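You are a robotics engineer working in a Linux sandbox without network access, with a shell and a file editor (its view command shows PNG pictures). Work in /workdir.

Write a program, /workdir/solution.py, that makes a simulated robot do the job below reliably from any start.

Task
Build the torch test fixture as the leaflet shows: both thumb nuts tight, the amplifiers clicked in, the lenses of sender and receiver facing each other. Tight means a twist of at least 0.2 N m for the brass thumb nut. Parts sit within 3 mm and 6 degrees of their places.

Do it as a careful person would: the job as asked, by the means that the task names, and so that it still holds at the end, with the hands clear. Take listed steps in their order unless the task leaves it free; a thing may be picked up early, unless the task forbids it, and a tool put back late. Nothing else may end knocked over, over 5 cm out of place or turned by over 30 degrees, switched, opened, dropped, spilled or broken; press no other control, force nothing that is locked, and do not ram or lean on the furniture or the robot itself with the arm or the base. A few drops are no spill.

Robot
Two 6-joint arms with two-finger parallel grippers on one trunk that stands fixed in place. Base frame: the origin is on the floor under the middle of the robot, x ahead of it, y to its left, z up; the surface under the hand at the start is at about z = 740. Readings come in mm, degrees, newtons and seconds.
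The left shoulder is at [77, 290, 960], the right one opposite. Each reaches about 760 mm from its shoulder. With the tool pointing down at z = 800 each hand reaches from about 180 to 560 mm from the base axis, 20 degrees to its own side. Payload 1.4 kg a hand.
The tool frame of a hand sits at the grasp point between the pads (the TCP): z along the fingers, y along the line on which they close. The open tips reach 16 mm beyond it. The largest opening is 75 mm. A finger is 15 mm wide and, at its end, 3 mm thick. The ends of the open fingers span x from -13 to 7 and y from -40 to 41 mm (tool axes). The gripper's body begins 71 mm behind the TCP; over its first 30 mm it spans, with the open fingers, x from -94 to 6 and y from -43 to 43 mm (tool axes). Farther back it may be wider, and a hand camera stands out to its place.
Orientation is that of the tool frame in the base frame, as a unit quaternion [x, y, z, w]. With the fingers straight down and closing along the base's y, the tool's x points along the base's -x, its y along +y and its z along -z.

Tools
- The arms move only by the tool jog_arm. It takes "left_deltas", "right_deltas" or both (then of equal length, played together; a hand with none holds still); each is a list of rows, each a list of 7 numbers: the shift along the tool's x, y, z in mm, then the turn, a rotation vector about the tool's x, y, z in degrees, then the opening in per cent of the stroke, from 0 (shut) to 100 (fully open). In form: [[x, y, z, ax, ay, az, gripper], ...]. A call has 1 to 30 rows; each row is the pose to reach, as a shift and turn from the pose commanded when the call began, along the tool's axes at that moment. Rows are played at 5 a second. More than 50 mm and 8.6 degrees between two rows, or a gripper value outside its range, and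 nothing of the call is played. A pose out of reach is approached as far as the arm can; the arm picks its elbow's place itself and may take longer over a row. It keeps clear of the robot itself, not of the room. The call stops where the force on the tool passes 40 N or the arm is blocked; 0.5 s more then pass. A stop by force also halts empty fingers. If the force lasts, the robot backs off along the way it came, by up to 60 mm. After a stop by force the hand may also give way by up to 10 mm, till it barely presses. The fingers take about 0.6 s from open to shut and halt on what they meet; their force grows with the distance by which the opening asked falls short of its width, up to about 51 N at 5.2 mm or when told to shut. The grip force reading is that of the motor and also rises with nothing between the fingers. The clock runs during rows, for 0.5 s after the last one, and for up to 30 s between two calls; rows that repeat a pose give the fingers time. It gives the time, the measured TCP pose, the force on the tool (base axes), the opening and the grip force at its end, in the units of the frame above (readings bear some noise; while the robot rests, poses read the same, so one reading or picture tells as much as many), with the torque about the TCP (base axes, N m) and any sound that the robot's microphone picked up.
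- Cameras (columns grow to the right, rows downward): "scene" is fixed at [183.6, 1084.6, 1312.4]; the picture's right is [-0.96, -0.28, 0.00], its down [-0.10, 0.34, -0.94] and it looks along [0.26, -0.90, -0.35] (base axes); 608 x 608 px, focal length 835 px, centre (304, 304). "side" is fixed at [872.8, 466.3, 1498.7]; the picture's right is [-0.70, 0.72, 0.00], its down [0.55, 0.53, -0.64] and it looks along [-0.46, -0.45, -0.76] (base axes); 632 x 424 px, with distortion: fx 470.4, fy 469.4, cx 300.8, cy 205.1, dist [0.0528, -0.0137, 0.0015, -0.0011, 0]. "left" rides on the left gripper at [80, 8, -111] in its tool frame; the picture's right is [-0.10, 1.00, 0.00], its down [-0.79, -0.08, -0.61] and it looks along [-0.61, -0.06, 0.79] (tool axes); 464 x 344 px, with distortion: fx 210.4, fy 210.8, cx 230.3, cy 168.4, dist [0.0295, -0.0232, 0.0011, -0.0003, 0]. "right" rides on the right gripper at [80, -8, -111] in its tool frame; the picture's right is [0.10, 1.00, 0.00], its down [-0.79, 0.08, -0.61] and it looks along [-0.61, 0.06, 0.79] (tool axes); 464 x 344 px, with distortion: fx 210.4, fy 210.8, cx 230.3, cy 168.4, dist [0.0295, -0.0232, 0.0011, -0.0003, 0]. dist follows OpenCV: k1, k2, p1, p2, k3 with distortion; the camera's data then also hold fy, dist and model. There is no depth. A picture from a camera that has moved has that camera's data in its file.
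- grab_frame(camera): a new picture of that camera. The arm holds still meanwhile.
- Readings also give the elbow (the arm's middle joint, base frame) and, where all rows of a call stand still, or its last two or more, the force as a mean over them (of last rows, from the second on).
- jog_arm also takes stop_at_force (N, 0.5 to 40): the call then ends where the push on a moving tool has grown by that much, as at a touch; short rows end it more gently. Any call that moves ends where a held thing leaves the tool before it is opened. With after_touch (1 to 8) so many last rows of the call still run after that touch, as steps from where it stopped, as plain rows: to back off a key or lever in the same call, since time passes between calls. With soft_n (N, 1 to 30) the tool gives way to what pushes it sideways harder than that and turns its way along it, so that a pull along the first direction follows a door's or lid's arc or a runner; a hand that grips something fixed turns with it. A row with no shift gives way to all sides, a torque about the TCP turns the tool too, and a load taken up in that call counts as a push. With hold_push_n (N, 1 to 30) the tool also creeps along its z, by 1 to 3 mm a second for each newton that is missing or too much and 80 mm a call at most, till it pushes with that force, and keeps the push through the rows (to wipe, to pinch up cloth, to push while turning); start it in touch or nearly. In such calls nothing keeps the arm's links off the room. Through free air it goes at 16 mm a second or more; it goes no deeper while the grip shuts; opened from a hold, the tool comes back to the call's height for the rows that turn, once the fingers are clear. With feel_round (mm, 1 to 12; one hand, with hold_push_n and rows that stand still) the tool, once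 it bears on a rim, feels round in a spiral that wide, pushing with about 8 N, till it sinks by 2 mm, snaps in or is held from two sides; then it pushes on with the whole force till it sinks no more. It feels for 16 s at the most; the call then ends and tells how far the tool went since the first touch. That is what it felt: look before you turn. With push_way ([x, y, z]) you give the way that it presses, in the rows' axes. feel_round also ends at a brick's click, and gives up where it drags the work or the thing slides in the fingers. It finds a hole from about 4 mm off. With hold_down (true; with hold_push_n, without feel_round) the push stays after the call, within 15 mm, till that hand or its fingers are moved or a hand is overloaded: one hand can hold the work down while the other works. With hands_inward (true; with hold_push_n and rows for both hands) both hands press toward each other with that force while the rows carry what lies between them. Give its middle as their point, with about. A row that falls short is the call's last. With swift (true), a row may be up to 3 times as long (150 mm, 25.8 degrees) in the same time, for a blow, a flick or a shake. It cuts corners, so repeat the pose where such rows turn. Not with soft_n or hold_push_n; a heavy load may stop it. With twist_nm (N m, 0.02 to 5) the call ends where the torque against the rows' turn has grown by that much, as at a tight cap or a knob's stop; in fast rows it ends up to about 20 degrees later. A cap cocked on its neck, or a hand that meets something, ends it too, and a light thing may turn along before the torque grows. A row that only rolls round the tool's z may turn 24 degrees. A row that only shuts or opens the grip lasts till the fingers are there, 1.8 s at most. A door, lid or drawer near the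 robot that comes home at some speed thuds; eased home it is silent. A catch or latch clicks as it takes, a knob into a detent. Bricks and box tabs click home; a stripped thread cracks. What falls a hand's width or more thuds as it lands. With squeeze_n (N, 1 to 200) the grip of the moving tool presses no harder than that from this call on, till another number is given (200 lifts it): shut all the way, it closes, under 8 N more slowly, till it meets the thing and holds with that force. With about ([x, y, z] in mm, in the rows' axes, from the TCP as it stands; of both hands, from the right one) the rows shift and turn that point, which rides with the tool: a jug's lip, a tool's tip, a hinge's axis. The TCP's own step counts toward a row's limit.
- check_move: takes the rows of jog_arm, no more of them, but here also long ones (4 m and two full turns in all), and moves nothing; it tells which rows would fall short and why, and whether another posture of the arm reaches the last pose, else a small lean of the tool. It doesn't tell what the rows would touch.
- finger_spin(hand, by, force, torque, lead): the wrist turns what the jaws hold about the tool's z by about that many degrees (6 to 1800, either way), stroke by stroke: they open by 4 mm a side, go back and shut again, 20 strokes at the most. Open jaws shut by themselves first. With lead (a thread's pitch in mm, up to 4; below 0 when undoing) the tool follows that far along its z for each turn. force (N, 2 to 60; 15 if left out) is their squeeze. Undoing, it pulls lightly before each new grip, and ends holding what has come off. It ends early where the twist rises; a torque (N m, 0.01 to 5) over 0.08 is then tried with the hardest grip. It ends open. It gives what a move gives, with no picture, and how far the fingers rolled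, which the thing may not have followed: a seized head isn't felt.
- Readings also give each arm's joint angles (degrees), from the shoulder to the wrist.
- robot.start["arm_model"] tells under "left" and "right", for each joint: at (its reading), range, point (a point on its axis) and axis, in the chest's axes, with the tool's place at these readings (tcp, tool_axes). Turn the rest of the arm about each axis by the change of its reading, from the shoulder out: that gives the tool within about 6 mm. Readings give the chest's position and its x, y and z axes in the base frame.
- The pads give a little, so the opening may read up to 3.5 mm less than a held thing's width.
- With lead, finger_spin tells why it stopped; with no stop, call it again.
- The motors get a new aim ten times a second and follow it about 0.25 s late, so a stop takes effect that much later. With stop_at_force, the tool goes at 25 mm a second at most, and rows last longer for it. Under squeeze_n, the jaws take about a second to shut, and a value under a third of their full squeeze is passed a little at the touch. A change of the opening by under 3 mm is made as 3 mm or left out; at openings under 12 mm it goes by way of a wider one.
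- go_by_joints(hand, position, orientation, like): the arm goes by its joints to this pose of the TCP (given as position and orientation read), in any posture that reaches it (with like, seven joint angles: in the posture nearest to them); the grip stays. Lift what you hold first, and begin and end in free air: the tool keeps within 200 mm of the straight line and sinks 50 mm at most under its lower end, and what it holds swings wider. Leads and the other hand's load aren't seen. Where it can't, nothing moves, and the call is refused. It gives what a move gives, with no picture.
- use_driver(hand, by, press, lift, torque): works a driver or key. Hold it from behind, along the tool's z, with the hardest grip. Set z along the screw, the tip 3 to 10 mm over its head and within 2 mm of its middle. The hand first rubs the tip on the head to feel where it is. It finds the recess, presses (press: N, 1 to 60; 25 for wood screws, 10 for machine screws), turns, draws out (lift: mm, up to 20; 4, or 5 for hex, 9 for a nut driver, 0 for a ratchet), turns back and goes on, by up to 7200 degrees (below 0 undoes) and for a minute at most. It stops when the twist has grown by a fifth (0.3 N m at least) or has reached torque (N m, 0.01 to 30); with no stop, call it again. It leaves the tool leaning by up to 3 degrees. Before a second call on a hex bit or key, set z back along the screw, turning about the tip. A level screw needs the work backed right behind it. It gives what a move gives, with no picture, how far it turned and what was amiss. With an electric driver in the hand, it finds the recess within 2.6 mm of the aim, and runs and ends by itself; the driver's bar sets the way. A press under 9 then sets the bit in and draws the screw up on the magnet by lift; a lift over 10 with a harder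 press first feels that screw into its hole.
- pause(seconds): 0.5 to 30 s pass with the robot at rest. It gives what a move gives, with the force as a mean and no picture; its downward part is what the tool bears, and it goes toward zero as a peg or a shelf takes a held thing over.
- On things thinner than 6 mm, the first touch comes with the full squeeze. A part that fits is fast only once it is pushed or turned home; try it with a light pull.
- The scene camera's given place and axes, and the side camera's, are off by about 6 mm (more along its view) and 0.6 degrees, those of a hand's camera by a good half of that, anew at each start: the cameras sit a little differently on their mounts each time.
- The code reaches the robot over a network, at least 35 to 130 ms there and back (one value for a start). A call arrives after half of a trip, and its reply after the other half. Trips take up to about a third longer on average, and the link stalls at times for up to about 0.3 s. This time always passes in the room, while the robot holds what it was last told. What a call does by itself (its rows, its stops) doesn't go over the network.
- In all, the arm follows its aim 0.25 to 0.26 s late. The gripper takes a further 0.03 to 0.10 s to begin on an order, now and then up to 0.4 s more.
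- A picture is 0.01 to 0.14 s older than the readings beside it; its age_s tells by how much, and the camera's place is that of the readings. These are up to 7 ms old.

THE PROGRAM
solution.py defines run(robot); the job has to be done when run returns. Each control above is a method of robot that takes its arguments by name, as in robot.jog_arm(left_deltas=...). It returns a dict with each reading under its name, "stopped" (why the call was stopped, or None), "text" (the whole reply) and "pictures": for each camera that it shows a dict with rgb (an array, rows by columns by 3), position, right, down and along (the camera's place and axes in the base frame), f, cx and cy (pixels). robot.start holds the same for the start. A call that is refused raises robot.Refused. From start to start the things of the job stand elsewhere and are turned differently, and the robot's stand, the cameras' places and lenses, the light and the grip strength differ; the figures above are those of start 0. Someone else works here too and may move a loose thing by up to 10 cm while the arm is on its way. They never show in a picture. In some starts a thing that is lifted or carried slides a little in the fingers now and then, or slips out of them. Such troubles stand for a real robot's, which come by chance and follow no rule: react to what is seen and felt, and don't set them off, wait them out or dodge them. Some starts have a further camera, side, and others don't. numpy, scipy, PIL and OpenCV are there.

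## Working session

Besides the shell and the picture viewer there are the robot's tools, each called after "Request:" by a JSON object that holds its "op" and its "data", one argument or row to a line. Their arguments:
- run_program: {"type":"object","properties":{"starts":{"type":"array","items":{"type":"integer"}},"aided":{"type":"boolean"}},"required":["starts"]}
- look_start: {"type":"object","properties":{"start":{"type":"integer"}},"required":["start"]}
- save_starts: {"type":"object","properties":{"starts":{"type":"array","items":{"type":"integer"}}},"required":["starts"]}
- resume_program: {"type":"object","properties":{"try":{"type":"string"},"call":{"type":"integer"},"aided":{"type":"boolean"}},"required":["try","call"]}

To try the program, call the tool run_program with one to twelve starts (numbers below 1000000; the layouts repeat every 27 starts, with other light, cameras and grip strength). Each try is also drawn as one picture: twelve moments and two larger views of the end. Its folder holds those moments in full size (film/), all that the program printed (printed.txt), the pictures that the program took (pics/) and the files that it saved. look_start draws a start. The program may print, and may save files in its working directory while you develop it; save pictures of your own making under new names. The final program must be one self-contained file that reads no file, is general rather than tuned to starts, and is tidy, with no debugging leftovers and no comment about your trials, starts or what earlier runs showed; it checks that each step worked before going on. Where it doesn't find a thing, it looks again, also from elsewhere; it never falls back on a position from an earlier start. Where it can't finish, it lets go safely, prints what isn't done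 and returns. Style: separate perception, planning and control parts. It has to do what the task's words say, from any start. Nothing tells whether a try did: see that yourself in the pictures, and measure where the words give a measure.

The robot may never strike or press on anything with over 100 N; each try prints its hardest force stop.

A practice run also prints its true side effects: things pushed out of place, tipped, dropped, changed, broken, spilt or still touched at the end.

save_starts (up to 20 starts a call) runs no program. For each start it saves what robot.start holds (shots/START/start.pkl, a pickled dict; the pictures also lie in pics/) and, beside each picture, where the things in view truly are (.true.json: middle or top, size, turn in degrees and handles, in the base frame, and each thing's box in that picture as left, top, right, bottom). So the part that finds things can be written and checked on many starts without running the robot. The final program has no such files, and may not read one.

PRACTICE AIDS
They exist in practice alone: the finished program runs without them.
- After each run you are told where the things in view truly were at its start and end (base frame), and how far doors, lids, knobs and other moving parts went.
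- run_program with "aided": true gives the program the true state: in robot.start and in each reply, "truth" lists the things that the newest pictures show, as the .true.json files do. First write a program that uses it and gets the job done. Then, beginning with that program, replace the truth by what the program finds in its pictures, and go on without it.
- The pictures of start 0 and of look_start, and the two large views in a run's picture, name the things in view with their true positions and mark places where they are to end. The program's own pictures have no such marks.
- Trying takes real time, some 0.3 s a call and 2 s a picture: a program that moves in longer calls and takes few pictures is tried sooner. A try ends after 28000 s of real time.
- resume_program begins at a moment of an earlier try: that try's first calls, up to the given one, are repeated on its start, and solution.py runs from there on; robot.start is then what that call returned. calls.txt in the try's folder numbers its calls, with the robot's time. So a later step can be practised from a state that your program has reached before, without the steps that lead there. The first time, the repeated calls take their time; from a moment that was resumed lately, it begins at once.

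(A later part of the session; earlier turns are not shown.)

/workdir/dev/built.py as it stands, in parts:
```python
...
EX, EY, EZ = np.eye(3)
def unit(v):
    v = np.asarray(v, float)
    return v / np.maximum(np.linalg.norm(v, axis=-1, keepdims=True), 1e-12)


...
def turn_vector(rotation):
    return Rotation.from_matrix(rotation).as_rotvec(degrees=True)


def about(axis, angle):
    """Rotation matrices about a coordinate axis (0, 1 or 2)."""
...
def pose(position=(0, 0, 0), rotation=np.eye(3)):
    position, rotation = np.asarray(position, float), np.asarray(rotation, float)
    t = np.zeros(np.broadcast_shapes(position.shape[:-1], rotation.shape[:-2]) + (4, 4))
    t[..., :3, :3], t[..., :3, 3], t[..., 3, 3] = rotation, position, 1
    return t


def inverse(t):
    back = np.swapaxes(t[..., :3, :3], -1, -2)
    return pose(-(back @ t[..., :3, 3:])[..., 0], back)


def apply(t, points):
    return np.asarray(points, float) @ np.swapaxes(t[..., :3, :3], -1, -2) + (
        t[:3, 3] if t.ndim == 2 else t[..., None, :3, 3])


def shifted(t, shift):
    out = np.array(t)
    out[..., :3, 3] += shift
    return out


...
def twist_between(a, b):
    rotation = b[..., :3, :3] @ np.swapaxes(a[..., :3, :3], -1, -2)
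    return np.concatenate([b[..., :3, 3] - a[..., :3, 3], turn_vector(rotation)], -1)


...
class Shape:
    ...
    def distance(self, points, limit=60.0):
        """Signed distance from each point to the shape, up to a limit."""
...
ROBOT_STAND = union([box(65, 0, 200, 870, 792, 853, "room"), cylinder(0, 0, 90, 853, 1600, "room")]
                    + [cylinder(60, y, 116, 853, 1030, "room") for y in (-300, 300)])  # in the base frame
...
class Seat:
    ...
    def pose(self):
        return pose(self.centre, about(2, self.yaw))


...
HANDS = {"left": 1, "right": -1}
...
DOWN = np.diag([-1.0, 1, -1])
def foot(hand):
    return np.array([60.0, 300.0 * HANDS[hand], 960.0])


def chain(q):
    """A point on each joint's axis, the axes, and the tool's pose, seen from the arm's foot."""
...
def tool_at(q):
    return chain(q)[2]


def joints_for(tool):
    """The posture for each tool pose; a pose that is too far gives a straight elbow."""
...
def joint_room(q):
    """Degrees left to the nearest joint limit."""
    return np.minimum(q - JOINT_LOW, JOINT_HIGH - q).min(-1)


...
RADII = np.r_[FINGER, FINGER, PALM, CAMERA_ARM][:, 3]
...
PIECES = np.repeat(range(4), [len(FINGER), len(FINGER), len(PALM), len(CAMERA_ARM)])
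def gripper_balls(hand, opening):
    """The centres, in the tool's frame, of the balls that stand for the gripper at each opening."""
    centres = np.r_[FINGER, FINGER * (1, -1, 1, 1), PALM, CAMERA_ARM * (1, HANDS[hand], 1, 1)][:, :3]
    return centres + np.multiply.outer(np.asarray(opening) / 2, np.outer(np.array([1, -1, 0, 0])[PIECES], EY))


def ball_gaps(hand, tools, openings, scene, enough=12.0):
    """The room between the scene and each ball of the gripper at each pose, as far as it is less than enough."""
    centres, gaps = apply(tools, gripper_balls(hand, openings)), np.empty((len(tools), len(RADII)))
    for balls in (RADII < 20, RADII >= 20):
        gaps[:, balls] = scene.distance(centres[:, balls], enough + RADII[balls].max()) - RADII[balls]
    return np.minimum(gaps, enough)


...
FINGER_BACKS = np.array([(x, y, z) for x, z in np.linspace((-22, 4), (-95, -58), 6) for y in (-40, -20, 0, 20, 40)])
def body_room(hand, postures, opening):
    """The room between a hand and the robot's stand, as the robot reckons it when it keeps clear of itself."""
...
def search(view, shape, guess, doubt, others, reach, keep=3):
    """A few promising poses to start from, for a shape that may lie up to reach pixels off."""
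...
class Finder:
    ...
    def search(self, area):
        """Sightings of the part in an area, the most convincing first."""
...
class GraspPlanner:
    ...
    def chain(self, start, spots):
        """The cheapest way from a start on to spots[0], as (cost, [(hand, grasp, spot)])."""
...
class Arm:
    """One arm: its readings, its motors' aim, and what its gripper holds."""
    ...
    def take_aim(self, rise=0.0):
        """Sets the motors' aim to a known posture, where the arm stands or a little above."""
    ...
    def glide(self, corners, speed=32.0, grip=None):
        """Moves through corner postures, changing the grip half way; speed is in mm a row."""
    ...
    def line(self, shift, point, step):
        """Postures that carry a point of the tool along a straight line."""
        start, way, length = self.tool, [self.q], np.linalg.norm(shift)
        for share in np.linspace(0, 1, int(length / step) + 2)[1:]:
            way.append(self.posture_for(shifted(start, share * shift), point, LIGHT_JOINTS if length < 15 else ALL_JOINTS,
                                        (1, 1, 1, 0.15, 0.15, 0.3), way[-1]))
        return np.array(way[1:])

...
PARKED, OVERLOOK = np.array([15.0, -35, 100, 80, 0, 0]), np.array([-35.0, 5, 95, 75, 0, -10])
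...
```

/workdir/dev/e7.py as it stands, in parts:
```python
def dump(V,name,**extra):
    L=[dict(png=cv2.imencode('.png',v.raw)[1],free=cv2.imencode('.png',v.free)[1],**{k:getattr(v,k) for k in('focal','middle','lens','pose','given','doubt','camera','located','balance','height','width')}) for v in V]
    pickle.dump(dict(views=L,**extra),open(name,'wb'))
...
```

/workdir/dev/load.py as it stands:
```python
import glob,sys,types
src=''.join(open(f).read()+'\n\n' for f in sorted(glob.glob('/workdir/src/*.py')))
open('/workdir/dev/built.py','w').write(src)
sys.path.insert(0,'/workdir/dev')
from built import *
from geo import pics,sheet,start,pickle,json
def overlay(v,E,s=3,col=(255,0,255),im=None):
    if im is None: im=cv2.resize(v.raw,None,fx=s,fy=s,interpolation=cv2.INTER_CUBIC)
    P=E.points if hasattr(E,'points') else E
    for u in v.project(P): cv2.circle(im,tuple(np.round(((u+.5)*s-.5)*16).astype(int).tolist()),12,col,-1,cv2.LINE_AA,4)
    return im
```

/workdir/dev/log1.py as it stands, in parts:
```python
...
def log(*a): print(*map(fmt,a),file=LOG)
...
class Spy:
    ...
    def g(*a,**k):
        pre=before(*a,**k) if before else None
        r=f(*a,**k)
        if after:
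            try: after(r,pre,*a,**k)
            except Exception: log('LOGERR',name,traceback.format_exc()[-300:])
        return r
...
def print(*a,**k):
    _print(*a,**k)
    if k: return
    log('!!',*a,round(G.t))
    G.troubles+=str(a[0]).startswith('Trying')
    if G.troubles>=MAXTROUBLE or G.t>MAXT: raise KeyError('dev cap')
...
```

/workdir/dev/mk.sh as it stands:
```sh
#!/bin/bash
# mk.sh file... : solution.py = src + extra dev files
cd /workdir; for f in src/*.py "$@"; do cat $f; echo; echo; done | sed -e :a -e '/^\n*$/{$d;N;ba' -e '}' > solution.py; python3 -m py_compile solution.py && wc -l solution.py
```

```bash
cd /workdir/dev; export OMP_NUM_THREADS=1; cat > xbody.py <<'EOF'
import pickle
def wide_room(hand,Q,op):
    points,_,tools=chain(Q); tools=shifted(tools,foot(hand)); w=points[:,3:5]+foot(hand)
    return np.minimum(ball_gaps(hand,tools,op*np.ones(len(tools)),ROBOT_STAND,90.0).min(1),ROBOT_STAND.distance(w,150.0).min(1)-45)
def run(robot):
    rng=np.random.default_rng(1); arms=[Arm(robot,h) for h in HANDS]; arms[0].partner,arms[1].partner=arms[::-1]
    out=[]
    for a in arms: a.glide([PARKED*(HANDS[a.hand],1,1,1,1,1)],40,75.0)
    for a,count in zip(arms,(520,200)):
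        home=np.array([0.,10,95,60,0,0]); a.glide([home],40); a.take_aim(); n=0
        while n<count:
            p=np.array([rng.uniform(130,330),rng.uniform(-200,480)*HANDS[a.hand],rng.choice([rng.uniform(745,830),rng.uniform(745,1020)])])
            R=about(2,rng.uniform(0,360))@about(1,65*np.sqrt(rng.uniform()))@about(2,rng.uniform(0,360))@DOWN
            T=pose(p-foot(a.hand),R); q=joints_for(T); op=rng.choice([75.0,30.0])
            if joint_room(q)<4 or np.linalg.norm(twist_between(tool_at(q),T))>0.1 or not -22<wide_room(a.hand,q[None],op)[0]<-8: continue
            D=unit(rng.normal(size=(30,3))+(1,0,0.3))*76; Q=joints_for(shifted(np.array([T]*30),D)); r=np.where(joint_room(Q)>4,wide_room(a.hand,Q,op),-99)
            if r.max()<42: continue
            d=D[np.argmax(r)]; line=joints_for(shifted(np.array([T]*20),np.outer(np.linspace(1,0,20),d)))
            if joint_room(line).min()<3: continue
            mid=joints_for(shifted(tool_at(line[0]),(70,0,50)))
            way=np.r_[np.linspace(a.aim,mid,8)[1:],np.linspace(mid,line[0],5)[1:-1],line]
            if joint_room(way).min()<2 or wide_room(a.hand,way[:10],op).min()<38: continue
            M=inverse(tool_at(a.aim))@tool_at(way); rows=np.c_[M[:,:3,3],turn_vector(M[:,:3,:3]),np.full(len(M),op/0.75)]
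            try: text=robot.check_move(**{a.hand+'_deltas':rows.tolist()})['text']
            except robot.Refused as e: text='REFUSED '+str(e)
            out.append(dict(hand=a.hand,way=way,op=op,text=text)); n+=1
            if n<4: print(text[:500])
        a.glide([PARKED*(HANDS[a.hand],1,1,1,1,1)],40)
    pickle.dump(out,open('body.pkl','wb'))
EOF
cd ..; dev/mk.sh dev/xbody.py
```

```text
2641 solution.py
```

Request:
{"op": "run_program", "data": {
  "starts": [26]
}}

```text
start 26: the program ran to its end; ended at 72 s after 730 calls; force stops 0; side effects: none; picture: runs/029_start26/film.png
truly, at the start (base frame, mm): buffer middle [591.0, 238.0, 758.0], turned 125.0 degrees; buffer middle [517.0, 62.0, 758.0], turned -1.0 degrees; buffer middle [447.0, 365.0, 750.0], turned 146.0 degrees; buffer middle [416.0, 173.0, 758.0], turned 69.0 degrees; nest plate middle [460.0, 60.0, 764.0], turned -90.0 degrees; barrel holder middle [662.0, 405.0, 761.0], turned 172.0 degrees; head nest middle [398.0, 291.0, 758.0], turned -28.0 degrees; setting gauge middle [500.0, -206.0, 794.0], turned -141.0 degrees; acrylic post middle [501.0, -136.0, 781.0], turned -74.0 degrees; beam sender middle [712.0, -183.0, 753.0], turned -120.0 degrees; acrylic post middle [704.0, 26.0, 773.0], turned -36.0 degrees; beam receiver middle [685.0, -117.0, 761.0], turned 109.0 degrees; brass thumb nut middle [516.0, 192.0, 757.0], turned -104.0 degrees; brass thumb nut middle [552.0, 272.0, 757.0], turned -11.0 degrees; fibre amplifier middle [401.0, -101.0, 753.0], turned 28.0 degrees; fibre amplifier middle [458.0, -116.0, 755.0], turned 99.0 degrees
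truly, at the end (base frame, mm): buffer middle [591.0, 238.0, 758.0], turned 125.0 degrees; buffer middle [517.0, 62.0, 758.0], turned -1.0 degrees; buffer middle [447.0, 365.0, 750.0], turned 146.0 degrees; buffer middle [416.0, 173.0, 758.0], turned 69.0 degrees; nest plate middle [460.0, 60.0, 764.0], turned -90.0 degrees; barrel holder middle [662.0, 405.0, 761.0], turned 172.0 degrees; head nest middle [398.0, 291.0, 758.0], turned -28.0 degrees; setting gauge middle [500.0, -206.0, 794.0], turned -141.0 degrees; acrylic post middle [501.0, -136.0, 781.0], turned -74.0 degrees; beam sender middle [712.0, -183.0, 753.0], turned -120.0 degrees; acrylic post middle [704.0, 26.0, 773.0], turned -36.0 degrees; beam receiver middle [685.0, -117.0, 761.0], turned 109.0 degrees; brass thumb nut middle [516.0, 192.0, 757.0], turned -104.0 degrees; brass thumb nut middle [552.0, 272.0, 757.0], turned -11.0 degrees; fibre amplifier middle [401.0, -101.0, 753.0], turned 28.0 degrees; fibre amplifier middle [458.0, -116.0, 755.0], turned 99.0 degrees
left hand would fall short: row 23, 24, 25, 26, 27, 28, 29, 30 (row 23: the arm would meet the robot's body; short by 4.0 mm and 0.0 degrees; no clear posture reaches the last pose from here; it does with the tool turned by [-3.0, 30.0, 4.0] degrees about the base axes)
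left hand would fall short: row 29, 30 (row 29: the arm would meet the robot's body; short by 6.0 mm and 0.0 degrees; no clear posture reaches the last pose from here)
left hand would fall short: row 26, 27, 28, 29, 30 (row 26: the arm would meet the robot's body; short by 4.0 mm and 0.0 degrees; no clear posture reaches the last pose from here)
right hand would fall short: row 23, 24, 25, 26, 27, 28, 29, 30 (row 23: the arm would meet the robot's body; short by 4.0 mm and 0.0 degrees; no clear posture reaches the last pose from here)
right hand would fall short: row 25, 26, 27, 28, 29, 30 (row 25: the arm would meet the robot's body; short by 4.0 mm and 0.0 degrees; no clear posture reaches the last pose from here; it does with the tool turned by [4.0, 28.0, -10.0] degrees about the base axes)
right hand would fall short: row 25, 26, 27, 28, 29, 30 (row 25: the arm would meet the robot's body; short by 6.0 mm and 0.0 degrees; no clear posture reaches the last pose from here; it does with the tool turned by [8.0, 29.0, 1.0] degrees about the base axes)
```

```bash
cd /workdir/dev; export OMP_NUM_THREADS=1; cat > b1.py <<'EOF'
from cs import *
import collections
D=pickle.load(open('/workdir/runs/029_start26/body.pkl','rb')); B=[]; C=collections.Counter()
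for d in D:
    m=re.search(r'\(row (\d+): ([^;]*); short by ([\d.]+) mm and ([\d.]+)',d['text'])
    if not m: C[d['text'][:40]]+=1; d['row']=None; continue
    C[m[2]]+=1; d['row']=int(m[1]); d['short']=float(m[3]); d['why']=m[2]
print(C); print(collections.Counter(d['row'] for d in D))
def parts(h,q,op):
    points,_,tools=chain(q[None]); tools=shifted(tools,foot(h)); w=points[:,3]+foot(h); c=apply(tools,gripper_balls(h,[op]))[0]
    o={}
    for i,n in enumerate(('beam','trunk','shR','shL')):
        S=ROBOT_STAND[[i]]; g=S.distance(c,200.)-RADII
        for k,nm in enumerate(('fing','fing','palm','cam')): o[n[:2],nm]=min(o.get((n[:2],nm),999),g[PIECES==k].min())
        o[n[:2],'back']=min(o.get((n[:2],'back'),999),S.distance(apply(tools,FINGER_BACKS),200.).min()); o[n[:2],'wrist']=min(o.get((n[:2],'wrist'),999),S.distance(w,200.)[0]-45)
    return o
G=collections.defaultdict(list)
for d in D:
    if d['row'] and d['row']>11 and 'body' in d['why']:
        q=(d['way'][d['row']-1]+d['way'][d['row']-2])/2; o=parts(d['hand'],q,d['op']); k=min(o,key=o.get); G[k].append(o[k])
for k,v in sorted(G.items()): print(k,len(v),np.percentile(v,[0,10,50,90,100]))
pickle.dump(D,open('body.pkl','wb'))
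EOF
python3 b1.py
```

```text
Counter({"the arm would meet the robot's body": 669, 'every row is in reach': 50, 'joint 4 at its end (1 is at the shoulder)': 1})
Counter({25: 106, 27: 96, 28: 94, 26: 93, 24: 54, None: 50, 29: 46, 23: 40, 22: 36, 21: 31, 30: 31, 20: 20, 19: 16, 18: 5, 7: 1, 16: 1})
('be', 'back') 66 [-6.2 -0.5  7.1 16.  22.8]
('be', 'cam') 196 [-11.1  -6.9  -1.5   4.2  10.2]
('be', 'fing') 248 [-7.7 -4.   0.7 14.3 25.8]
('be', 'palm') 109 [-14.4 -10.6   2.5  16.2  24.8]
('be', 'wrist') 1 [2. 2. 2. 2. 2.]
('sh', 'back') 2 [17.7 18.6 21.9 25.3 26.1]
('sh', 'cam') 32 [-16.6  -7.    1.8  10.3  17.3]
('sh', 'fing') 7 [-5.3 -2.4  3.1 10.1 14.1]
('sh', 'palm') 5 [-6.6 -1.6 12.9 20.3 23.1]
('tr', 'cam') 1 [-8.6 -8.6 -8.6 -8.6 -8.6]
('tr', 'wrist') 2 [1.5 1.7 2.2 2.7 2.8]
```

```bash
cd /workdir/dev; export OMP_NUM_THREADS=1; cat > b2.py <<'EOF'
from cs import *
from scipy.optimize import least_squares
import sys
D=pickle.load(open('body.pkl','rb'))
Q=[];H=[];O=[];K=[]
for d in D:
    if d['row'] and d['row']>11 and 'body' in d['why']:
        a,b=d['way'][d['row']-1],d['way'][d['row']-2]; Q.append((a+b)/2); K.append(1)
    elif not d['row']: Q.append(d['way'][-1]); K.append(0)
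    else: continue
    H.append(HANDS[d['hand']]); O.append(d['op'])
Q,H,O,K=map(np.array,(Q,H,O,K))
P,_,T=chain(Q); FT=np.c_[np.full(len(H),60.),300.*H,np.full(len(H),960.)]; T=shifted(T,FT); P=P+FT[:,None]
def sdbox(p,c,h):
    o=np.abs(p-c)-h; return np.linalg.norm(np.maximum(o,0),axis=-1)+np.minimum(o.max(-1),0)
def sdcyl(p,c,r,h):
    d=p-c; o=np.stack([np.hypot(d[...,0],d[...,1])-r,np.abs(d[...,2])-h],-1); return np.linalg.norm(np.maximum(o,0),axis=-1)+np.minimum(o.max(-1),0)
if __name__=='__main__':
    # where is the nearest stand point, in tool axes, for the worst cases
    r=np.array([body_room('left' if h>0 else 'right',q[None],o)[0] for q,h,o in zip(Q,H,O)])
    for op in (30,75):
        for h in (1,-1): m=(O==op)&(K==1)&(H==h); print(op,h,np.percentile(r[m],[0,10,50,90,100]))
    print('free',np.percentile(r[K==0],[0,10,50,90,100]))
    for i in np.argsort(-r*K)[:40]:
        n=inverse(T[i])[:3,:3]@EX; print(f'{r[i]:.0f}',H[i],O[i],'tcp',T[i,:3,3],'+x in tool',n,'z in tool',T[i,2,:3],'wrist',P[i,4])
EOF
python3 b2.py
```

```text
30 1 [-11.2  -6.4   4.6  17.6  23.1]
30 -1 [-12.7  -6.5   3.5  16.4  26.1]
75 1 [-16.6  -7.   -0.7   4.9  18.8]
75 -1 [-14.1  -4.6  -1.2   4.8  13.6]
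free [-21.6 -18.1  -9.5  -4.   -2. ]
26 -1 30.0 tcp [ 195.  -284.5  913.7] +x in tool [ 0.3  0.9 -0. ] z in tool [ 0.2 -0.1 -1. ] wrist [ 187.6 -367.4 1064.2]
26 -1 30.0 tcp [227.2 186.9 876.9] +x in tool [ 0.2 -0.7  0.7] z in tool [-0.4 -0.7 -0.6] wrist [ 99.8 160.7 989.4]
25 -1 30.0 tcp [237.9  31.  861.6] +x in tool [-0.5 -0.4  0.8] z in tool [-0.4 -0.6 -0.6] wrist [132.3  84.3 986.5]
23 1 30.0 tcp [191.9 307.4 924.4] +x in tool [-0.1 -1.   0.2] z in tool [ 0.3 -0.2 -0.9] wrist [ 166.4  397.7 1068.6]
23 1 30.0 tcp [278.9 -43.8 863. ] +x in tool [0.6 0.6 0.6] z in tool [-0.1  0.8 -0.6] wrist [153.3  -2.4 973. ]
23 -1 30.0 tcp [239.4 118.9 853.4] +x in tool [ 0.2 -0.9  0.5] z in tool [-0.7 -0.4 -0.6] wrist [156.3  41.9 982.8]
22 1 30.0 tcp [226.9 -10.  801.6] +x in tool [-0.3  1.   0.1] z in tool [-0.3 -0.  -1. ] wrist [228.   -7.1 973.5]
22 1 30.0 tcp [227.1 281.3 835.9] +x in tool [-0.3 -0.9  0.2] z in tool [ 0.5 -0.3 -0.8] wrist [207.5 408.6 949.9]
21 1 30.0 tcp [221.3  84.4 860.9] +x in tool [-0.2  0.8  0.6] z in tool [-0.6  0.4 -0.7] wrist [ 126.6  109.1 1002.4]
20 1 30.0 tcp [205.7 378.3 771.3] +x in tool [-0.4  0.9 -0.3] z in tool [ 0.7  0.  -0.7] wrist [266.  248.2 866.3]
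20 1 30.0 tcp [263.5 -40.7 844.4] +x in tool [0.5 0.7 0.5] z in tool [-0.3  0.7 -0.7] wrist [159.1  16.  968.8]
20 1 30.0 tcp [163.4 167.9 729. ] +x in tool [-0.3  0.5 -0.8] z in tool [ 0.1 -0.8 -0.6] wrist [310.8 156.3 817. ]
19 -1 30.0 tcp [194.3 -70.5 744.4] +x in tool [-0.3  0.9 -0.4] z in tool [ 0.7 -0.1 -0.7] wrist [ 274.5 -189.9  838.7]
19 1 30.0 tcp [229.2 479.  869.3] +x in tool [ 0.2  0.9 -0.2] z in tool [ 0.8 -0.3 -0.5] wrist [260.6 318.2 921.5]
19 1 30.0 tcp [200.3 173.4 745.6] +x in tool [-0.1  0.9 -0.4] z in tool [ 0.5 -0.3 -0.8] wrist [263.5  62.1 860.5]
19 1 30.0 tcp [196.7  90.6 761.2] +x in tool [-0.3 -0.9 -0.4] z in tool [ 0.8 -0.  -0.6] wrist [271.9 232.8 822.1]
19 1 30.0 tcp [217.9 480.6 801.6] +x in tool [-0.5  0.3  0.8] z in tool [-0.8  0.  -0.6] wrist [111.1 509.8 933.2]
19 1 30.0 tcp [ 270.1 -172.9  833.3] +x in tool [0.5 0.7 0.5] z in tool [-0.4  0.7 -0.6] wrist [ 162.4 -104.2  948.5]
19 1 30.0 tcp [204.7 357.5 863.1] +x in tool [ 0.1 -1.  -0.1] z in tool [-0.6  0.  -0.8] wrist [ 218.   285.4 1018.7]
19 1 75.0 tcp [219.9 345.1 904.8] +x in tool [-0.2 -0.8  0.5] z in tool [ 0.6 -0.5 -0.6] wrist [146.4 479.5 983.2]
19 1 30.0 tcp [213.1 346.6 757.7] +x in tool [ 0.2 -0.9 -0.4] z in tool [ 0.4  0.4 -0.8] wrist [265.7 463.9 872.1]
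19 1 30.0 tcp [212.1 225.4 848.4] +x in tool [-0.4 -0.9  0.3] z in tool [-0.3 -0.2 -0.9] wrist [ 182.1  226.1 1017.8]
19 1 30.0 tcp [210.2 158.4 801.2] +x in tool [-0.6  0.8 -0. ] z in tool [-0.1 -0.1 -1. ] wrist [241.1 157.8 970.4]
19 1 30.0 tcp [ 242.4 -158.2  763.6] +x in tool [ 0.3  1.  -0. ] z in tool [-0.8  0.2 -0.6] wrist [237.8 -51.  898. ]
19 1 30.0 tcp [216.7  11.7 845.9] +x in tool [-0.8  0.4  0.5] z in tool [-0.3  0.5 -0.8] wrist [165.2 -58.6 994.2]
18 1 30.0 tcp [184.7  68.5 740.5] +x in tool [-0.4 -0.7 -0.5] z in tool [ 0.5  0.3 -0.8] wrist [290.9 142.7 853.6]
18 1 30.0 tcp [206.  149.5 744.8] +x in tool [ 0.1 -1.  -0.3] z in tool [ 0.8  0.3 -0.5] wrist [243.7 310.3 792.8]
18 1 30.0 tcp [201.  364.3 768.3] +x in tool [-0.  -0.9 -0.4] z in tool [ 0.7  0.2 -0.6] wrist [262.  508.4 839.8]
18 1 30.0 tcp [190.2 321.1 886.5] +x in tool [ 0.6 -0.8  0.2] z in tool [ 0.5  0.2 -0.8] wrist [ 130.8  433.7 1002.2]
18 -1 30.0 tcp [174.2 -98.4 735.2] +x in tool [-0.3 -0.6 -0.7] z in tool [-0.1  0.8 -0.6] wrist [ 309.8 -109.5  840.5]
18 1 30.0 tcp [215.7 446.2 788.8] +x in tool [-0.1  1.  -0.1] z in tool [ 0.8 -0.  -0.6] wrist [243.8 291.6 858.9]
18 1 30.0 tcp [218.  162.2 831.9] +x in tool [-0.6 -0.7  0.3] z in tool [-0.4 -0.1 -0.9] wrist [ 184.8  159.7 1000.7]
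17 1 30.0 tcp [212.  407.4 810.1] +x in tool [-0.5  0.9 -0.1] z in tool [ 0.6  0.2 -0.7] wrist [254.6 269.6 903.9]
17 -1 30.0 tcp [ 202.9 -325.1  807.1] +x in tool [-0.6  0.8 -0.1] z in tool [-0.  -0.2 -1. ] wrist [ 251.5 -339.7  971.5]
17 1 30.0 tcp [212.5 204.7 858.8] +x in tool [-0.4  0.8  0.4] z in tool [ 0.   0.4 -0.9] wrist [ 163.8  129.6 1005.7]
17 1 30.0 tcp [183.3  89.8 884.1] +x in tool [-0.5  0.6  0.6] z in tool [-0.5  0.4 -0.8] wrist [  97.9   70.4 1032.1]
17 1 30.0 tcp [212.9 304.9 751.9] +x in tool [-0.  -1.  -0.2] z in tool [-0.1  0.2 -1. ] wrist [248.6 334.2 917.6]
16 -1 30.0 tcp [ 180.6 -413.6  738.1] +x in tool [-0.1  0.8 -0.6] z in tool [ 0.1 -0.6 -0.8] wrist [ 292.3 -455.3  862. ]
16 -1 30.0 tcp [ 151.5 -443.3  746.3] +x in tool [-1.   0.1  0.2] z in tool [-0.   0.9 -0.5] wrist [ 163.8 -593.5  829.3]
16 1 30.0 tcp [ 233.6 -158.3  820.9] +x in tool [-0.2  1.   0.2] z in tool [-0.8 -0.1 -0.6] wrist [209.4 -55.1 956.4]
```

```bash
cd /workdir/dev; export OMP_NUM_THREADS=1; cat > b3.py <<'EOF'
from b2 import *
rng=np.random.default_rng(0)
def body(p,b):
    beam=sdbox(p,np.array([b[0]-100,0,(b[1]+b[2])/2]),np.array([100,b[3],(b[2]-b[1])/2]))
    trunk=sdcyl(p,np.array([0,0,1200.]),b[4],360)
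    m=p*1; m[...,1]=np.abs(m[...,1])
    sh=sdcyl(m,np.array([b[5],300,(b[7]+840)/2]),b[6],(b[7]-840)/2)
    return np.stack([beam,trunk,sh],-1)
b0=np.array([165,792,853,435,45,60,58,1030.])
G0=np.array([(-4,36,10,6),(-20,40,-15,12),(-50,40,-45,15),(-80,30,-70,15),(-10,35,-70,15),(-44,10,-110,42),(-44,0,-160,42),(-80,10,-100,15),(-5,45,-30,12)],float)
C0=np.array([(80,8,-111,18),(75,20,-105,8),(75,-5,-105,8),(85,8,-125,8),(50,6,-120,9)],float)
def unpack(x): return x[:8],x[8:8+G0.size].reshape(-1,4),x[8+G0.size:].reshape(-1,4)
def dists(x,idx=slice(None)):
    b,G,C=unpack(x); G=np.r_[G,G*(1,-1,1,1)]; t=T[idx]
    c=np.concatenate([apply(t,G[:,:3]),apply(t,C[None,:,:3]*np.c_[1+0*H,H,1+0*H][idx][:,None])],1); r=np.r_[G[:,3],C[:,3]]
    d=body(c,b)-r[:,None]; w=body(P[idx,3:4],b)-45
    return np.concatenate([d,w],1)
x0=np.r_[b0,G0.ravel(),C0.ravel()]
def res(x,idx,tau):
    d=dists(x,idx).reshape(len(K[idx]),-1); m=d.min(1); s=m-tau*np.log(np.exp(-(d-m[:,None])/tau).sum(1)) if tau else m
    return np.r_[np.where(K[idx],s,np.minimum(s,0)),(x-x0)*0.03]
if __name__=='__main__':
    tr=np.arange(len(K))%5>0; x=x0
    for tau in (3,1,0.3,0):
        x=least_squares(res,x,args=(tr,tau),loss='soft_l1',f_scale=3,max_nfev=25).x
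        print(tau,np.percentile(res(x,tr,0)[:tr.sum()],[0,5,50,95,100]),np.percentile(res(x,~tr,0)[:(~tr).sum()],[0,5,50,95,100]))
    b,G,C=unpack(x); print(b);print(G);print(C); d=dists(x); k=d.reshape(len(K),-1).argmin(1); print(np.bincount(k//3),np.bincount(k%3))
    pickle.dump(x,open('bodyfit.pkl','wb'))
EOF
time python3 b3.py
```

```text
3 [-19.4  -2.6   0.7   4.8  25. ] [-6.7 -2.   0.9  5.8 13.9]
1 [-19.2  -2.8   0.    3.9  24.8] [-6.6 -2.5  0.3  5.  13.3]
0.3 [-19.4  -2.9   0.    3.9  25. ] [-6.7 -2.7  0.2  5.  13.2]
0 [-19.4  -2.9   0.    3.9  25. ] [-6.7 -2.6  0.2  5.  13.3]
[ 159.8  795.1  856.2  429.8   13.5   54.9   58.1 1015. ]
[[   0.    37.4    9.7    9.3]
 [  -7.9   35.9  -21.5   19.1]
 [ -47.    34.2  -58.1   32.5]
 [ -87.    55.   -58.6   11. ]
 [  -2.2   53.3  -61.4   13.1]
 [ -42.1    0.8 -138.6   29.4]
 [ -43.    -4.6 -171.9   29.8]
 [-100.4   55.9  -98.8  -11.7]
 [   0.8   51.8  -40.2    8.9]]
[[ 100.5   -1.5 -124.1    1.6]
 [  85.7   20.7 -109.1    2.1]
 [  87.9   -1.9 -105.4    1.6]
 [  87.2    9.2 -123.1   15. ]
 [  60.9    3.  -120.2   10.4]]
[ 35  42  22  19  45   3  26   1  26  47  23  25  32  71   9  10   8  26  34  44  44 111   6  10] [648  14  57]
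real	0m24.939s
user	0m22.545s
sys	0m2.243s
```

```bash
cd /workdir/dev; export OMP_NUM_THREADS=1; cat > b4.py <<'EOF'
from b3 import *
x=pickle.load(open('bodyfit.pkl','rb')); r=res(x,slice(None),0)[:len(K)]; d=dists(x); k=d.reshape(len(K),-1).argmin(1)
b,G,C=unpack(x); G=np.r_[G,G*(1,-1,1,1)]
for i in np.argsort(-np.abs(r))[:45]:
    A=np.r_[G,C*(1,H[i],1,1)]; j=k[i]//3; c=apply(T[i],A[j,:3]) if j<len(A) else P[i,3]
    print(f'{r[i]:.0f}',K[i],H[i],'ball',j%9 if j<18 else f'c{j-18}','body',k[i]%3,'at',c,'q',Q[i],'cam',apply(T[i],(80,8*H[i],-111)))
EOF
python3 b4.py
```

```text
25 1 1 ball c1 body 2 at [  94.8  307.1 1042.1] q [ 59.1 -24.6 136.4  71.   45.8   0.2] cam [ 104.4  308.5 1052.2]
-19 0 -1 ball c3 body 2 at [  58.  -352.4 1010.6] q [-33.1 -54.  145.5  44.   36.1  -6.6] cam [  65.7 -363.9 1007.7]
-19 1 1 ball 3 body 2 at [104.6 293.8 907.5] q [ 24.4 -36.3 158.8  59.9  32.8 -92.3] cam [ 204.1  217.7 1038.5]
13 1 -1 ball c1 body 0 at [  66.3 -407.3  871.5] q [-88.4  17.1 141.6  25.2 -37.   -8.2] cam [  76.  -411.5  880.8]
13 1 1 ball 3 body 0 at [ 62.7 181.5 880.3] q [-87.6   9.7 139.5  71.7 -31.5  28.4] cam [ 149.5  198.5 1044. ]
-11 1 1 ball c3 body 2 at [116.8 302.3 910.5] q [-51.9   4.4 161.   12.6 -49.9   4.8] cam [127.7 301.4 901.6]
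11 1 1 ball c3 body 2 at [138.9 295.6 962.9] q [ 15.8  13.2 141.9  46.7  57.    4.5] cam [146.4 286.3 955.4]
11 1 1 ball 4 body 2 at [116.7 354.  965.9] q [ 59.6 -33.3 143.6  69.1  33.4  91.6] cam [ 67.4 456.6 963.7]
11 1 1 ball c1 body 0 at [109.1 385.2 869. ] q [ 85.4  -6.4 160.   -1.1  47.1  -9.2] cam [115.8 387.  881.2]
9 1 -1 ball 2 body 2 at [ 149.4 -331.1  963.6] q [-27.9 -24.  142.5  71.1 -11.9  81.1] cam [ 220.5 -237.7 1039.9]
9 1 -1 ball 2 body 2 at [ 154.1 -297.8  976.4] q [ 18.7 -24.3 140.8  74.5  15.4  96. ] cam [ 151.3 -158.1  986.9]
8 1 1 ball 4 body 2 at [129.  329.4 970.9] q [ 42.6 -26.2 142.5  67.7  19.5 -42.8] cam [ 156.7  263.5 1049.3]
8 1 -1 ball c3 body 2 at [ 117.1 -352.3  953.8] q [-56.2   2.  143.1  42.4 -52.8  -7.7] cam [ 129.6 -351.4  947.3]
8 1 -1 ball c3 body 2 at [  84.3 -374.4 1022.3] q [-72.6   7.7 133.   72.8 -48.6 -17.2] cam [  95.7 -373.3 1014. ]
8 1 1 ball 6 body 0 at [166.4 -77.  893.4] q [-73.2  53.6  89.1  67.8 -54.3 -21.8] cam [155.8  60.3 899.4]
-8 0 1 ball c0 body 2 at [106.6 306.4 901.1] q [-10.6  17.7 150.4  24.   -2.1   5.9] cam [126.  310.8 884.1]
8 1 1 ball c0 body 2 at [118.7 321.7 947.1] q [  7.4 -10.7 141.8  55.9  56.5  38.7] cam [141.8 310.7 941.7]
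8 1 1 ball 1 body 0 at [186.4   6.8 849.9] q [-60.3   7.8 135.8   5.7  19.6  60.8] cam [277.9  93.7 891.9]
7 1 -1 ball 2 body 0 at [196.1  70.9 873. ] q [ 61.9  24.8 123.2  -7.2 -28.1 -87.5] cam [335.7  38.3 885.5]
-7 1 1 ball c3 body 2 at [ 94.6 352.3 922.9] q [ 86.4  -1.9 153.9  24.6  56.7  -0.1] cam [105.8 359.2 917.7]
7 1 1 ball c2 body 2 at [106.1 343.3 952.4] q [ 25.6  -0.3 140.4  61.8  42.2  38.7] cam [114.7 353.8 949.9]
7 1 -1 ball c3 body 2 at [ 134.3 -287.1  976.1] q [ 30.5 -18.9 144.5  39.1  47.5   7.4] cam [ 146.7 -289.9  970. ]
7 1 1 ball 4 body 0 at [180.1 260.6 811.9] q [ 27.8  33.7 158.7  -4.3  59.9  51.7] cam [125.6 338.5 749.2]
-7 1 1 ball c3 body 2 at [ 109.2  337.9 1009.9] q [-60.  -52.5 155.1  44.  -57.5  16.8] cam [ 121.8  333.  1005.9]
-7 1 1 ball 3 body 2 at [117.3 302.  912.5] q [-27.1 -19.7 153.3  66.7 -42.5  67.5] cam [ 205.5  364.8 1063.8]
6 1 1 ball 4 body 2 at [126.5 269.7 978.5] q [-22.  -44.  143.4  64.5   4.5 -47.6] cam [  59.7  202.7 1026.7]
-6 0 1 ball c0 body 2 at [107.9 307.  998.3] q [-17.5 -51.4 136.7  65.   53.9  40.9] cam [ 122.9  287.3 1006.8]
6 1 1 ball 4 body 0 at [178.8 214.  859.7] q [-50.3  15.9 138.8  52.4 -48.3 -16.3] cam [131.3 250.5 956.5]
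6 1 1 ball c3 body 2 at [125.4 264.2 949. ] q [ -4.1   1.1 147.4  34.4  43.7  -4.7] cam [131.7 255.  940.3]
6 1 1 ball 3 body 0 at [157.7 289.8 778.2] q [-33.7  54.6 134.3  38.1 -45.2  89.4] cam [332.2 270.7 839.8]
6 1 1 ball c3 body 0 at [180.6 137.2 833.1] q [-70.4  25.2 141.8 -22.8 -37.1  14.4] cam [189.4 127.5 827.8]
-6 1 -1 ball c3 body 2 at [ 118.1 -323.2  914.7] q [-34.6 -15.1 154.8  26.6  20.5  17.6] cam [ 123.  -333.   905.9]
6 1 1 ball c3 body 2 at [125.3 264.9 938.5] q [-14.3  -8.2 148.6  30.9  17.6  -6.2] cam [133.  258.8 928.4]
-5 1 1 ball 2 body 0 at [154.3 455.4 865.1] q [ 70.   -8.5 156.9  15.   21.3 -87.9] cam [245.8 414.7 963. ]
5 1 1 ball 3 body 0 at [162.9 445.8 814.7] q [ 46.6  21.9 138.3  32.5  16.  -72.7] cam [285.  353.2 911.5]
5 1 -1 ball 4 body 0 at [ 178.2 -137.1  844.1] q [ 48.2  -0.5 150.7  26.8  23.4  36.6] cam [  93.8 -202.2  884.3]
-5 1 1 ball 6 body 0 at [ 165.4 -147.   880.2] q [-76.   54.7  91.4   0.1 -50.6  43.1] cam [247.6 -37.8 862.9]
-5 1 -1 ball c3 body 2 at [ 118.8 -276.7  898.3] q [-11.   30.  149.9  21.6 -49.6   4.8] cam [ 124.6 -268.1  888.7]
5 1 1 ball 0 body 0 at [173.1 371.8 861.8] q [ 80.9 -10.2 150.3  48.   36.8 -34. ] cam [ 151.5  344.9 1005.4]
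5 1 -1 ball c3 body 0 at [ 175.  -140.7  782.1] q [ 53.5  23.9 154.6 -47.7  -3.6   3.8] cam [ 182.1 -128.7  779.8]
-5 1 1 ball 2 body 0 at [181.6 445.5 862.8] q [ 46.1  13.4 136.5  40.6  -5.5 -90.1] cam [299.5 378.4 897.8]
5 1 -1 ball 1 body 0 at [ 183.6 -374.4  794.3] q [  1.4  50.3 125.4  52.4  27.9  32.6] cam [ 175.7 -270.   868.9]
-5 1 1 ball 1 body 0 at [172.9 435.8 801.6] q [ 16.7  38.4 132.6  40.7 -32.2  73.5] cam [241.1 492.  901. ]
-5 1 1 ball 1 body 0 at [172.  189.5 864. ] q [-42.1  -6.2 143.2  41.6   5.8  53.7] cam [229.  280.1 942.8]
5 1 -1 ball c3 body 2 at [  79.  -226.2  987.6] q [ 64.3 -46.3 141.2  53.2  51.6  40.6] cam [  93.  -224.4  987.1]
```

View /workdir/start0/pics/000_side.png

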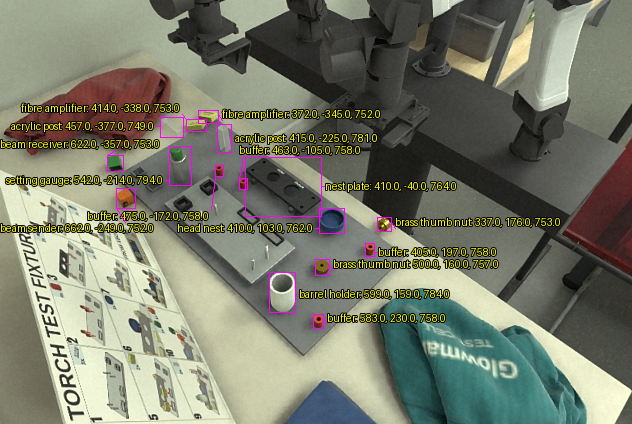

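```bash
cd /workdir/dev; sed -i 's/default_rng(1)/default_rng(2)/; s/op=rng.choice(\[75.0,30.0\])/op=30.0/; s/a.glide(\[home\],40); a.take_aim()/a.glide([home],40,30.0); a.take_aim()/; s/(520,200)/(450,350)/; s/not -22<wide_room(a.hand,q\[None\],op)\[0\]<-8/not -26<wide_room(a.hand,q[None],op)[0]<-12/; s/if r.max()<42/if r.max()<46/' xbody.py; sed -i 's/if n<4: print(text\[:500\])/if n<2: print(a.opening)/' xbody.py; cd ..; dev/mk.sh dev/xbody.py
```

```text
2641 solution.py
```

Request:
{"op": "run_program", "data": {
  "starts": [26]
}}

```text
start 26: the program ran to its end; ended at 82 s after 810 calls; force stops 0; side effects: none; picture: runs/030_start26/film.png
truly, at the start (base frame, mm): buffer middle [591.0, 238.0, 758.0], turned 125.0 degrees; buffer middle [517.0, 62.0, 758.0], turned -1.0 degrees; buffer middle [447.0, 365.0, 750.0], turned 146.0 degrees; buffer middle [416.0, 173.0, 758.0], turned 69.0 degrees; nest plate middle [460.0, 60.0, 764.0], turned -90.0 degrees; barrel holder middle [662.0, 405.0, 761.0], turned 172.0 degrees; head nest middle [398.0, 291.0, 758.0], turned -28.0 degrees; setting gauge middle [500.0, -206.0, 794.0], turned -141.0 degrees; acrylic post middle [501.0, -136.0, 781.0], turned -74.0 degrees; beam sender middle [712.0, -183.0, 753.0], turned -120.0 degrees; acrylic post middle [704.0, 26.0, 773.0], turned -36.0 degrees; beam receiver middle [685.0, -117.0, 761.0], turned 109.0 degrees; brass thumb nut middle [516.0, 192.0, 757.0], turned -104.0 degrees; brass thumb nut middle [552.0, 272.0, 757.0], turned -11.0 degrees; fibre amplifier middle [401.0, -101.0, 753.0], turned 28.0 degrees; fibre amplifier middle [458.0, -116.0, 755.0], turned 99.0 degrees
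truly, at the end (base frame, mm): buffer middle [591.0, 238.0, 758.0], turned 125.0 degrees; buffer middle [517.0, 62.0, 758.0], turned -1.0 degrees; buffer middle [447.0, 365.0, 750.0], turned 146.0 degrees; buffer middle [416.0, 173.0, 758.0], turned 69.0 degrees; nest plate middle [460.0, 60.0, 764.0], turned -90.0 degrees; barrel holder middle [662.0, 405.0, 761.0], turned 172.0 degrees; head nest middle [398.0, 291.0, 758.0], turned -28.0 degrees; setting gauge middle [500.0, -206.0, 794.0], turned -141.0 degrees; acrylic post middle [501.0, -136.0, 781.0], turned -74.0 degrees; beam sender middle [712.0, -183.0, 753.0], turned -120.0 degrees; acrylic post middle [704.0, 26.0, 773.0], turned -36.0 degrees; beam receiver middle [685.0, -117.0, 761.0], turned 109.0 degrees; brass thumb nut middle [516.0, 192.0, 757.0], turned -104.0 degrees; brass thumb nut middle [552.0, 272.0, 757.0], turned -11.0 degrees; fibre amplifier middle [401.0, -101.0, 753.0], turned 28.0 degrees; fibre amplifier middle [458.0, -116.0, 755.0], turned 99.0 degrees
29.7
30.4
```

```bash
cd /workdir/dev; export OMP_NUM_THREADS=1; cat > b5.py <<'EOF'
from cs import *
D=pickle.load(open('/workdir/runs/029_start26/body.pkl','rb')); E=pickle.load(open('/workdir/runs/030_start26/body.pkl','rb'))
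for d in D: d['op']=75
for d in D+E:
    m=re.search(r'\(row (\d+): ([^;]*); short by ([\d.]+) mm and ([\d.]+)',d['text']); d['row']=m and int(m[1]); d['why']=m and m[2]
pickle.dump(D+E,open('body.pkl','wb'))
EOF
python3 b5.py; cat > b6.py <<'EOF'
from b3 import *
x=pickle.load(open('bodyfit.pkl','rb')); r=res(x,slice(None),0)[:len(K)]; k=dists(x).reshape(len(K),-1).argmin(1)//3
for op in (75,30):
    for j in range(9):
        m=(O==op)&(K==1)&(k<18)&(k%9==j)
        if m.any(): print(op,j,m.sum(),np.percentile(r[m],[0,10,50,90,100]))
EOF
python3 b6.py
```

```text
75 0 80 [-3.9 -1.8 -0.1  2.1  5.1]
75 1 65 [-4.7 -2.7  0.2  2.9  7.5]
75 2 46 [-5.4 -3.  -0.1  4.1  8.8]
75 3 50 [-19.1  -2.3   0.3   3.1  13.1]
75 4 116 [-3.8 -2.3 -0.2  2.5 10.8]
75 5 12 [-1.9 -1.5  0.8  2.7  4.1]
75 6 14 [-5.1 -2.8 -0.2  1.3  8.1]
75 7 8 [-4.4 -2.2 -0.1  0.9  2.1]
75 8 52 [-2.  -1.6 -0.2  1.6  2.6]
30 0 92 [-24.2 -18.8  -9.5   0.9  10.4]
30 1 90 [-25.2 -21.8 -14.5  -2.3   4.3]
30 2 78 [-26.3 -23.3 -12.1  -3.   11.8]
30 3 55 [-23.  -19.7 -13.3  -4.   13.1]
30 4 86 [-22.5 -21.1 -14.   -3.    6.9]
30 5 8 [-1.7 -0.9  1.8  4.3  5.4]
30 6 29 [-5.6 -2.   0.2  1.7  3.9]
30 7 14 [-11.6  -9.7  -4.    3.5   4.9]
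30 8 51 [-21.3 -19.9 -15.   -7.7   1. ]
```

```bash
cd /workdir/dev; export OMP_NUM_THREADS=1; cat > b7.py <<'EOF'
from b2 import *
def seg(p,a,b):
    d=(b-a)[:,None]; t=np.clip(np.sum((p-a[:,None])*d,-1)/np.sum(d*d,-1),0,1); return np.linalg.norm(p-a[:,None]-t[...,None]*d,axis=-1)
def body(p,b,idx):
    beam=sdbox(p,np.array([b[0]-100,0,(b[1]+b[2])/2]),np.array([100,b[3],(b[2]-b[1])/2]))
    trunk=sdcyl(p,np.array([0,0,1200.]),b[4],360)
    m=p*1; m[...,1]=np.abs(m[...,1])
    ft=sdcyl(m,np.array([60,300,900.]),b[5],50)
    fl=sdcyl(m,np.array([60,300,850.]),b[6],b[7]-850)
    head=np.linalg.norm(p-(P[idx,1]+b[8]*EZ)[:,None],axis=-1)-b[9]
    arm=seg(p,P[idx,1],P[idx,2])-b[10]
    return np.stack([beam,trunk,ft,fl,head,arm],-1)
b0=np.array([162,794,855,432,35,45,60,875,0,62,40.])
F0=np.array([(0,0,9.7,9.3),(-8,-1.6,-21.5,19),(-47,-3,-58,32),(-87,17,-58,11),(-2,16,-61,13),(1,14,-40,9)],float)
G0=np.array([(-42,0,-138,29),(-43,0,-172,30),(-80,30,-90,10),(-5,30,-90,10)],float)
C0=np.array([(87,9,-123,15),(61,3,-120,10),(84,8,-106,8)],float)
x0=np.r_[b0,F0.ravel(),G0.ravel(),C0.ravel()]
def unpack(x): return x[:len(b0)],*np.split(x[len(b0):].reshape(-1,4),np.cumsum([len(F0),len(G0)]))
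def balls(x,idx):
    b,F,G,C=unpack(x); n=len(K[idx]); f=F[None,:,:3]+np.multiply.outer(O[idx]/2,EY)[:,None]; g=np.broadcast_to(G[:,:3],(n,len(G),3))
    c=np.concatenate([f,f*(1,-1,1),g,g*(1,-1,1),C[None,:,:3]*np.c_[1+0*H,H,1+0*H][idx][:,None]],1)
    return np.concatenate([apply(T[idx],c),P[idx,3:4]],1),np.r_[F[:,3],F[:,3],G[:,3],G[:,3],C[:,3],45]
def dists(x,idx=slice(None)):
    c,r=balls(x,idx); d=body(c,x,idx)-r[:,None]; d[:,-1,4:]=99; return d
def res(x,idx,tau):
    d=dists(x,idx).reshape(len(K[idx]),-1); m=d.min(1); s=m-tau*np.log(np.exp(-(d-m[:,None])/tau).sum(1)) if tau else m
    s=np.where(K[idx],s,np.minimum(s,0)); return np.r_[np.where(s>0,1.5*s,s),(x-x0)*0.05]
if __name__=='__main__':
    tr=np.arange(len(K))%8>0; x=x0
    for tau in (2,0.7,0):
        x=least_squares(res,x,args=(tr,tau),loss='soft_l1',f_scale=4,max_nfev=20).x
    r=res(x,slice(None),0)[:len(K)]; r=np.where(r>0,r/1.5,r); print(np.percentile(r[tr],[0,1,5,50,95,99,100]),np.percentile(r[~tr],[0,5,50,95,100]))
    for v in unpack(x): print(v)
    d=dists(x); k=d.reshape(len(K),-1).argmin(1); print(np.bincount(k//6),np.bincount(k%6)); c=balls(x,slice(None))[0]
    for i in np.argsort(-np.abs(r))[:22]: print(f'{r[i]:.0f}',K[i],H[i],O[i],'ball',k[i]//6,'body',k[i]%6,'at',c[i,k[i]//6],'q',Q[i])
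    pickle.dump(x,open('bodyfit.pkl','wb'))
EOF
time python3 b7.py
```

```text
[-11.1  -5.6  -3.9  -0.4   2.4   4.9  14.7] [-9.  -3.9 -0.4  2.9  5.6]
[159.4 796.1 855.  429.   12.5  41.4  69.  878.3   2.1  45.3  38.4]
[[  0.9  -0.7  11.    9.7]
 [ -8.4  -3.4 -15.6  20.7]
 [-43.2  -5.3 -56.5  35.3]
 [-80.8  12.  -61.7  19.5]
 [ -2.7  14.7 -60.2  15.5]
 [  1.1  12.9 -37.9  10.2]]
[[ -43.6    0.  -132.9   33.5]
 [ -44.1   -1.1 -172.1   33.1]
 [ -70.5   14.7  -85.7   28.8]
 [  -9.5   23.5  -84.8   15.7]]
[[  84.3    9.1 -121.8   18.9]
 [  54.3   -0.2 -131.1    3.2]
 [  91.4   -3.3 -103.7   -0.5]]
[ 71  80  40  58  82  54  75  57  38  82 113  58  13  60  15   6  20  23  26   4 447   6  60  26] [1364   36    2   10   85   17]
15 1 -1 75.0 ball 20 body 0 at [  68.  -408.2  888.6] q [-88.4  17.1 141.6  25.2 -37.   -8.2]
-11 1 1 75.0 ball 20 body 3 at [135.3 284.8 873.4] q [  6.7   4.9 156.2   9.5   0.9 -14.5]
-10 1 1 30.0 ball 20 body 5 at [  68.7  227.7 1037.3] q [-74.9   4.4 133.6  76.6 -35.9 -24.6]
-10 1 -1 30.0 ball 22 body 3 at [ 113.  -283.1  868. ] q [ -3.5   7.7 154.9  18.    6.4  10.2]
10 1 1 75.0 ball 20 body 5 at [ 111.3  335.5 1010.3] q [-60.  -52.5 155.1  44.  -57.5  16.8]
9 1 1 75.0 ball 13 body 0 at [168.7 -77.7 896.3] q [-73.2  53.6  89.1  67.8 -54.3 -21.8]
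-9 1 1 75.0 ball 3 body 2 at [111.4 293.2 913.1] q [ 24.4 -36.3 158.8  59.9  32.8 -92.3]
9 1 1 75.0 ball 10 body 4 at [ 96.4 222.7 945.9] q [-87.6   9.7 139.5  71.7 -31.5  28.4]
-8 1 -1 30.0 ball 14 body 0 at [178.    2.2 863.7] q [ 76.2  24.2 128.8  15.8  50.3 -61.2]
-7 1 -1 30.0 ball 20 body 5 at [  59.9 -310.2 1060.7] q [-20.2 -38.1 132.3  78.  -33.4 -14.5]
7 1 1 75.0 ball 7 body 0 at [187.3   2.2 846. ] q [-60.3   7.8 135.8   5.7  19.6  60.8]
7 1 -1 30.0 ball 12 body 0 at [189.8  65.3 881.3] q [73.9 53.3 87.3 67.8 45.1  2.8]
-7 1 1 75.0 ball 2 body 0 at [158.8 455.7 865.6] q [ 70.   -8.5 156.9  15.   21.3 -87.9]
6 1 1 75.0 ball 10 body 0 at [181.4 260.4 810.9] q [ 27.8  33.7 158.7  -4.3  59.9  51.7]
6 1 1 75.0 ball 20 body 3 at [107.  380.5 885.4] q [ 85.4  -6.4 160.   -1.1  47.1  -9.2]
-6 1 1 75.0 ball 7 body 0 at [173.4 188.3 858.2] q [-42.1  -6.2 143.2  41.6   5.8  53.7]
-6 1 -1 30.0 ball 1 body 0 at [ 173.5 -213.4  793. ] q [ 10.3  24.  143.2  40.7 -37.7 -85.2]
-6 1 1 30.0 ball 20 body 4 at [131.3 300.7 979.4] q [-31.3 -37.7 145.8  47.3  19.4  21.5]
-6 1 1 30.0 ball 3 body 0 at [169.4 372.4 787. ] q [ 35.5  44.4 133.   48.7  24.8 -71.9]
-6 1 1 30.0 ball 21 body 0 at [156.7 -56.6 801.9] q [-75.7  42.  117.4 -31.4 -36.9 -11.4]
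-6 1 -1 30.0 ball 8 body 0 at [ 186.1 -398.2  867.4] q [-43.4  16.1 137.1  56.1  -7.3  93.3]
-6 1 1 75.0 ball 3 body 0 at [173.1 423.1 808.8] q [ 57.6   9.7 156.    9.5  40.8 -70.3]
real	0m49.465s
user	0m44.876s
sys	0m4.445s
```

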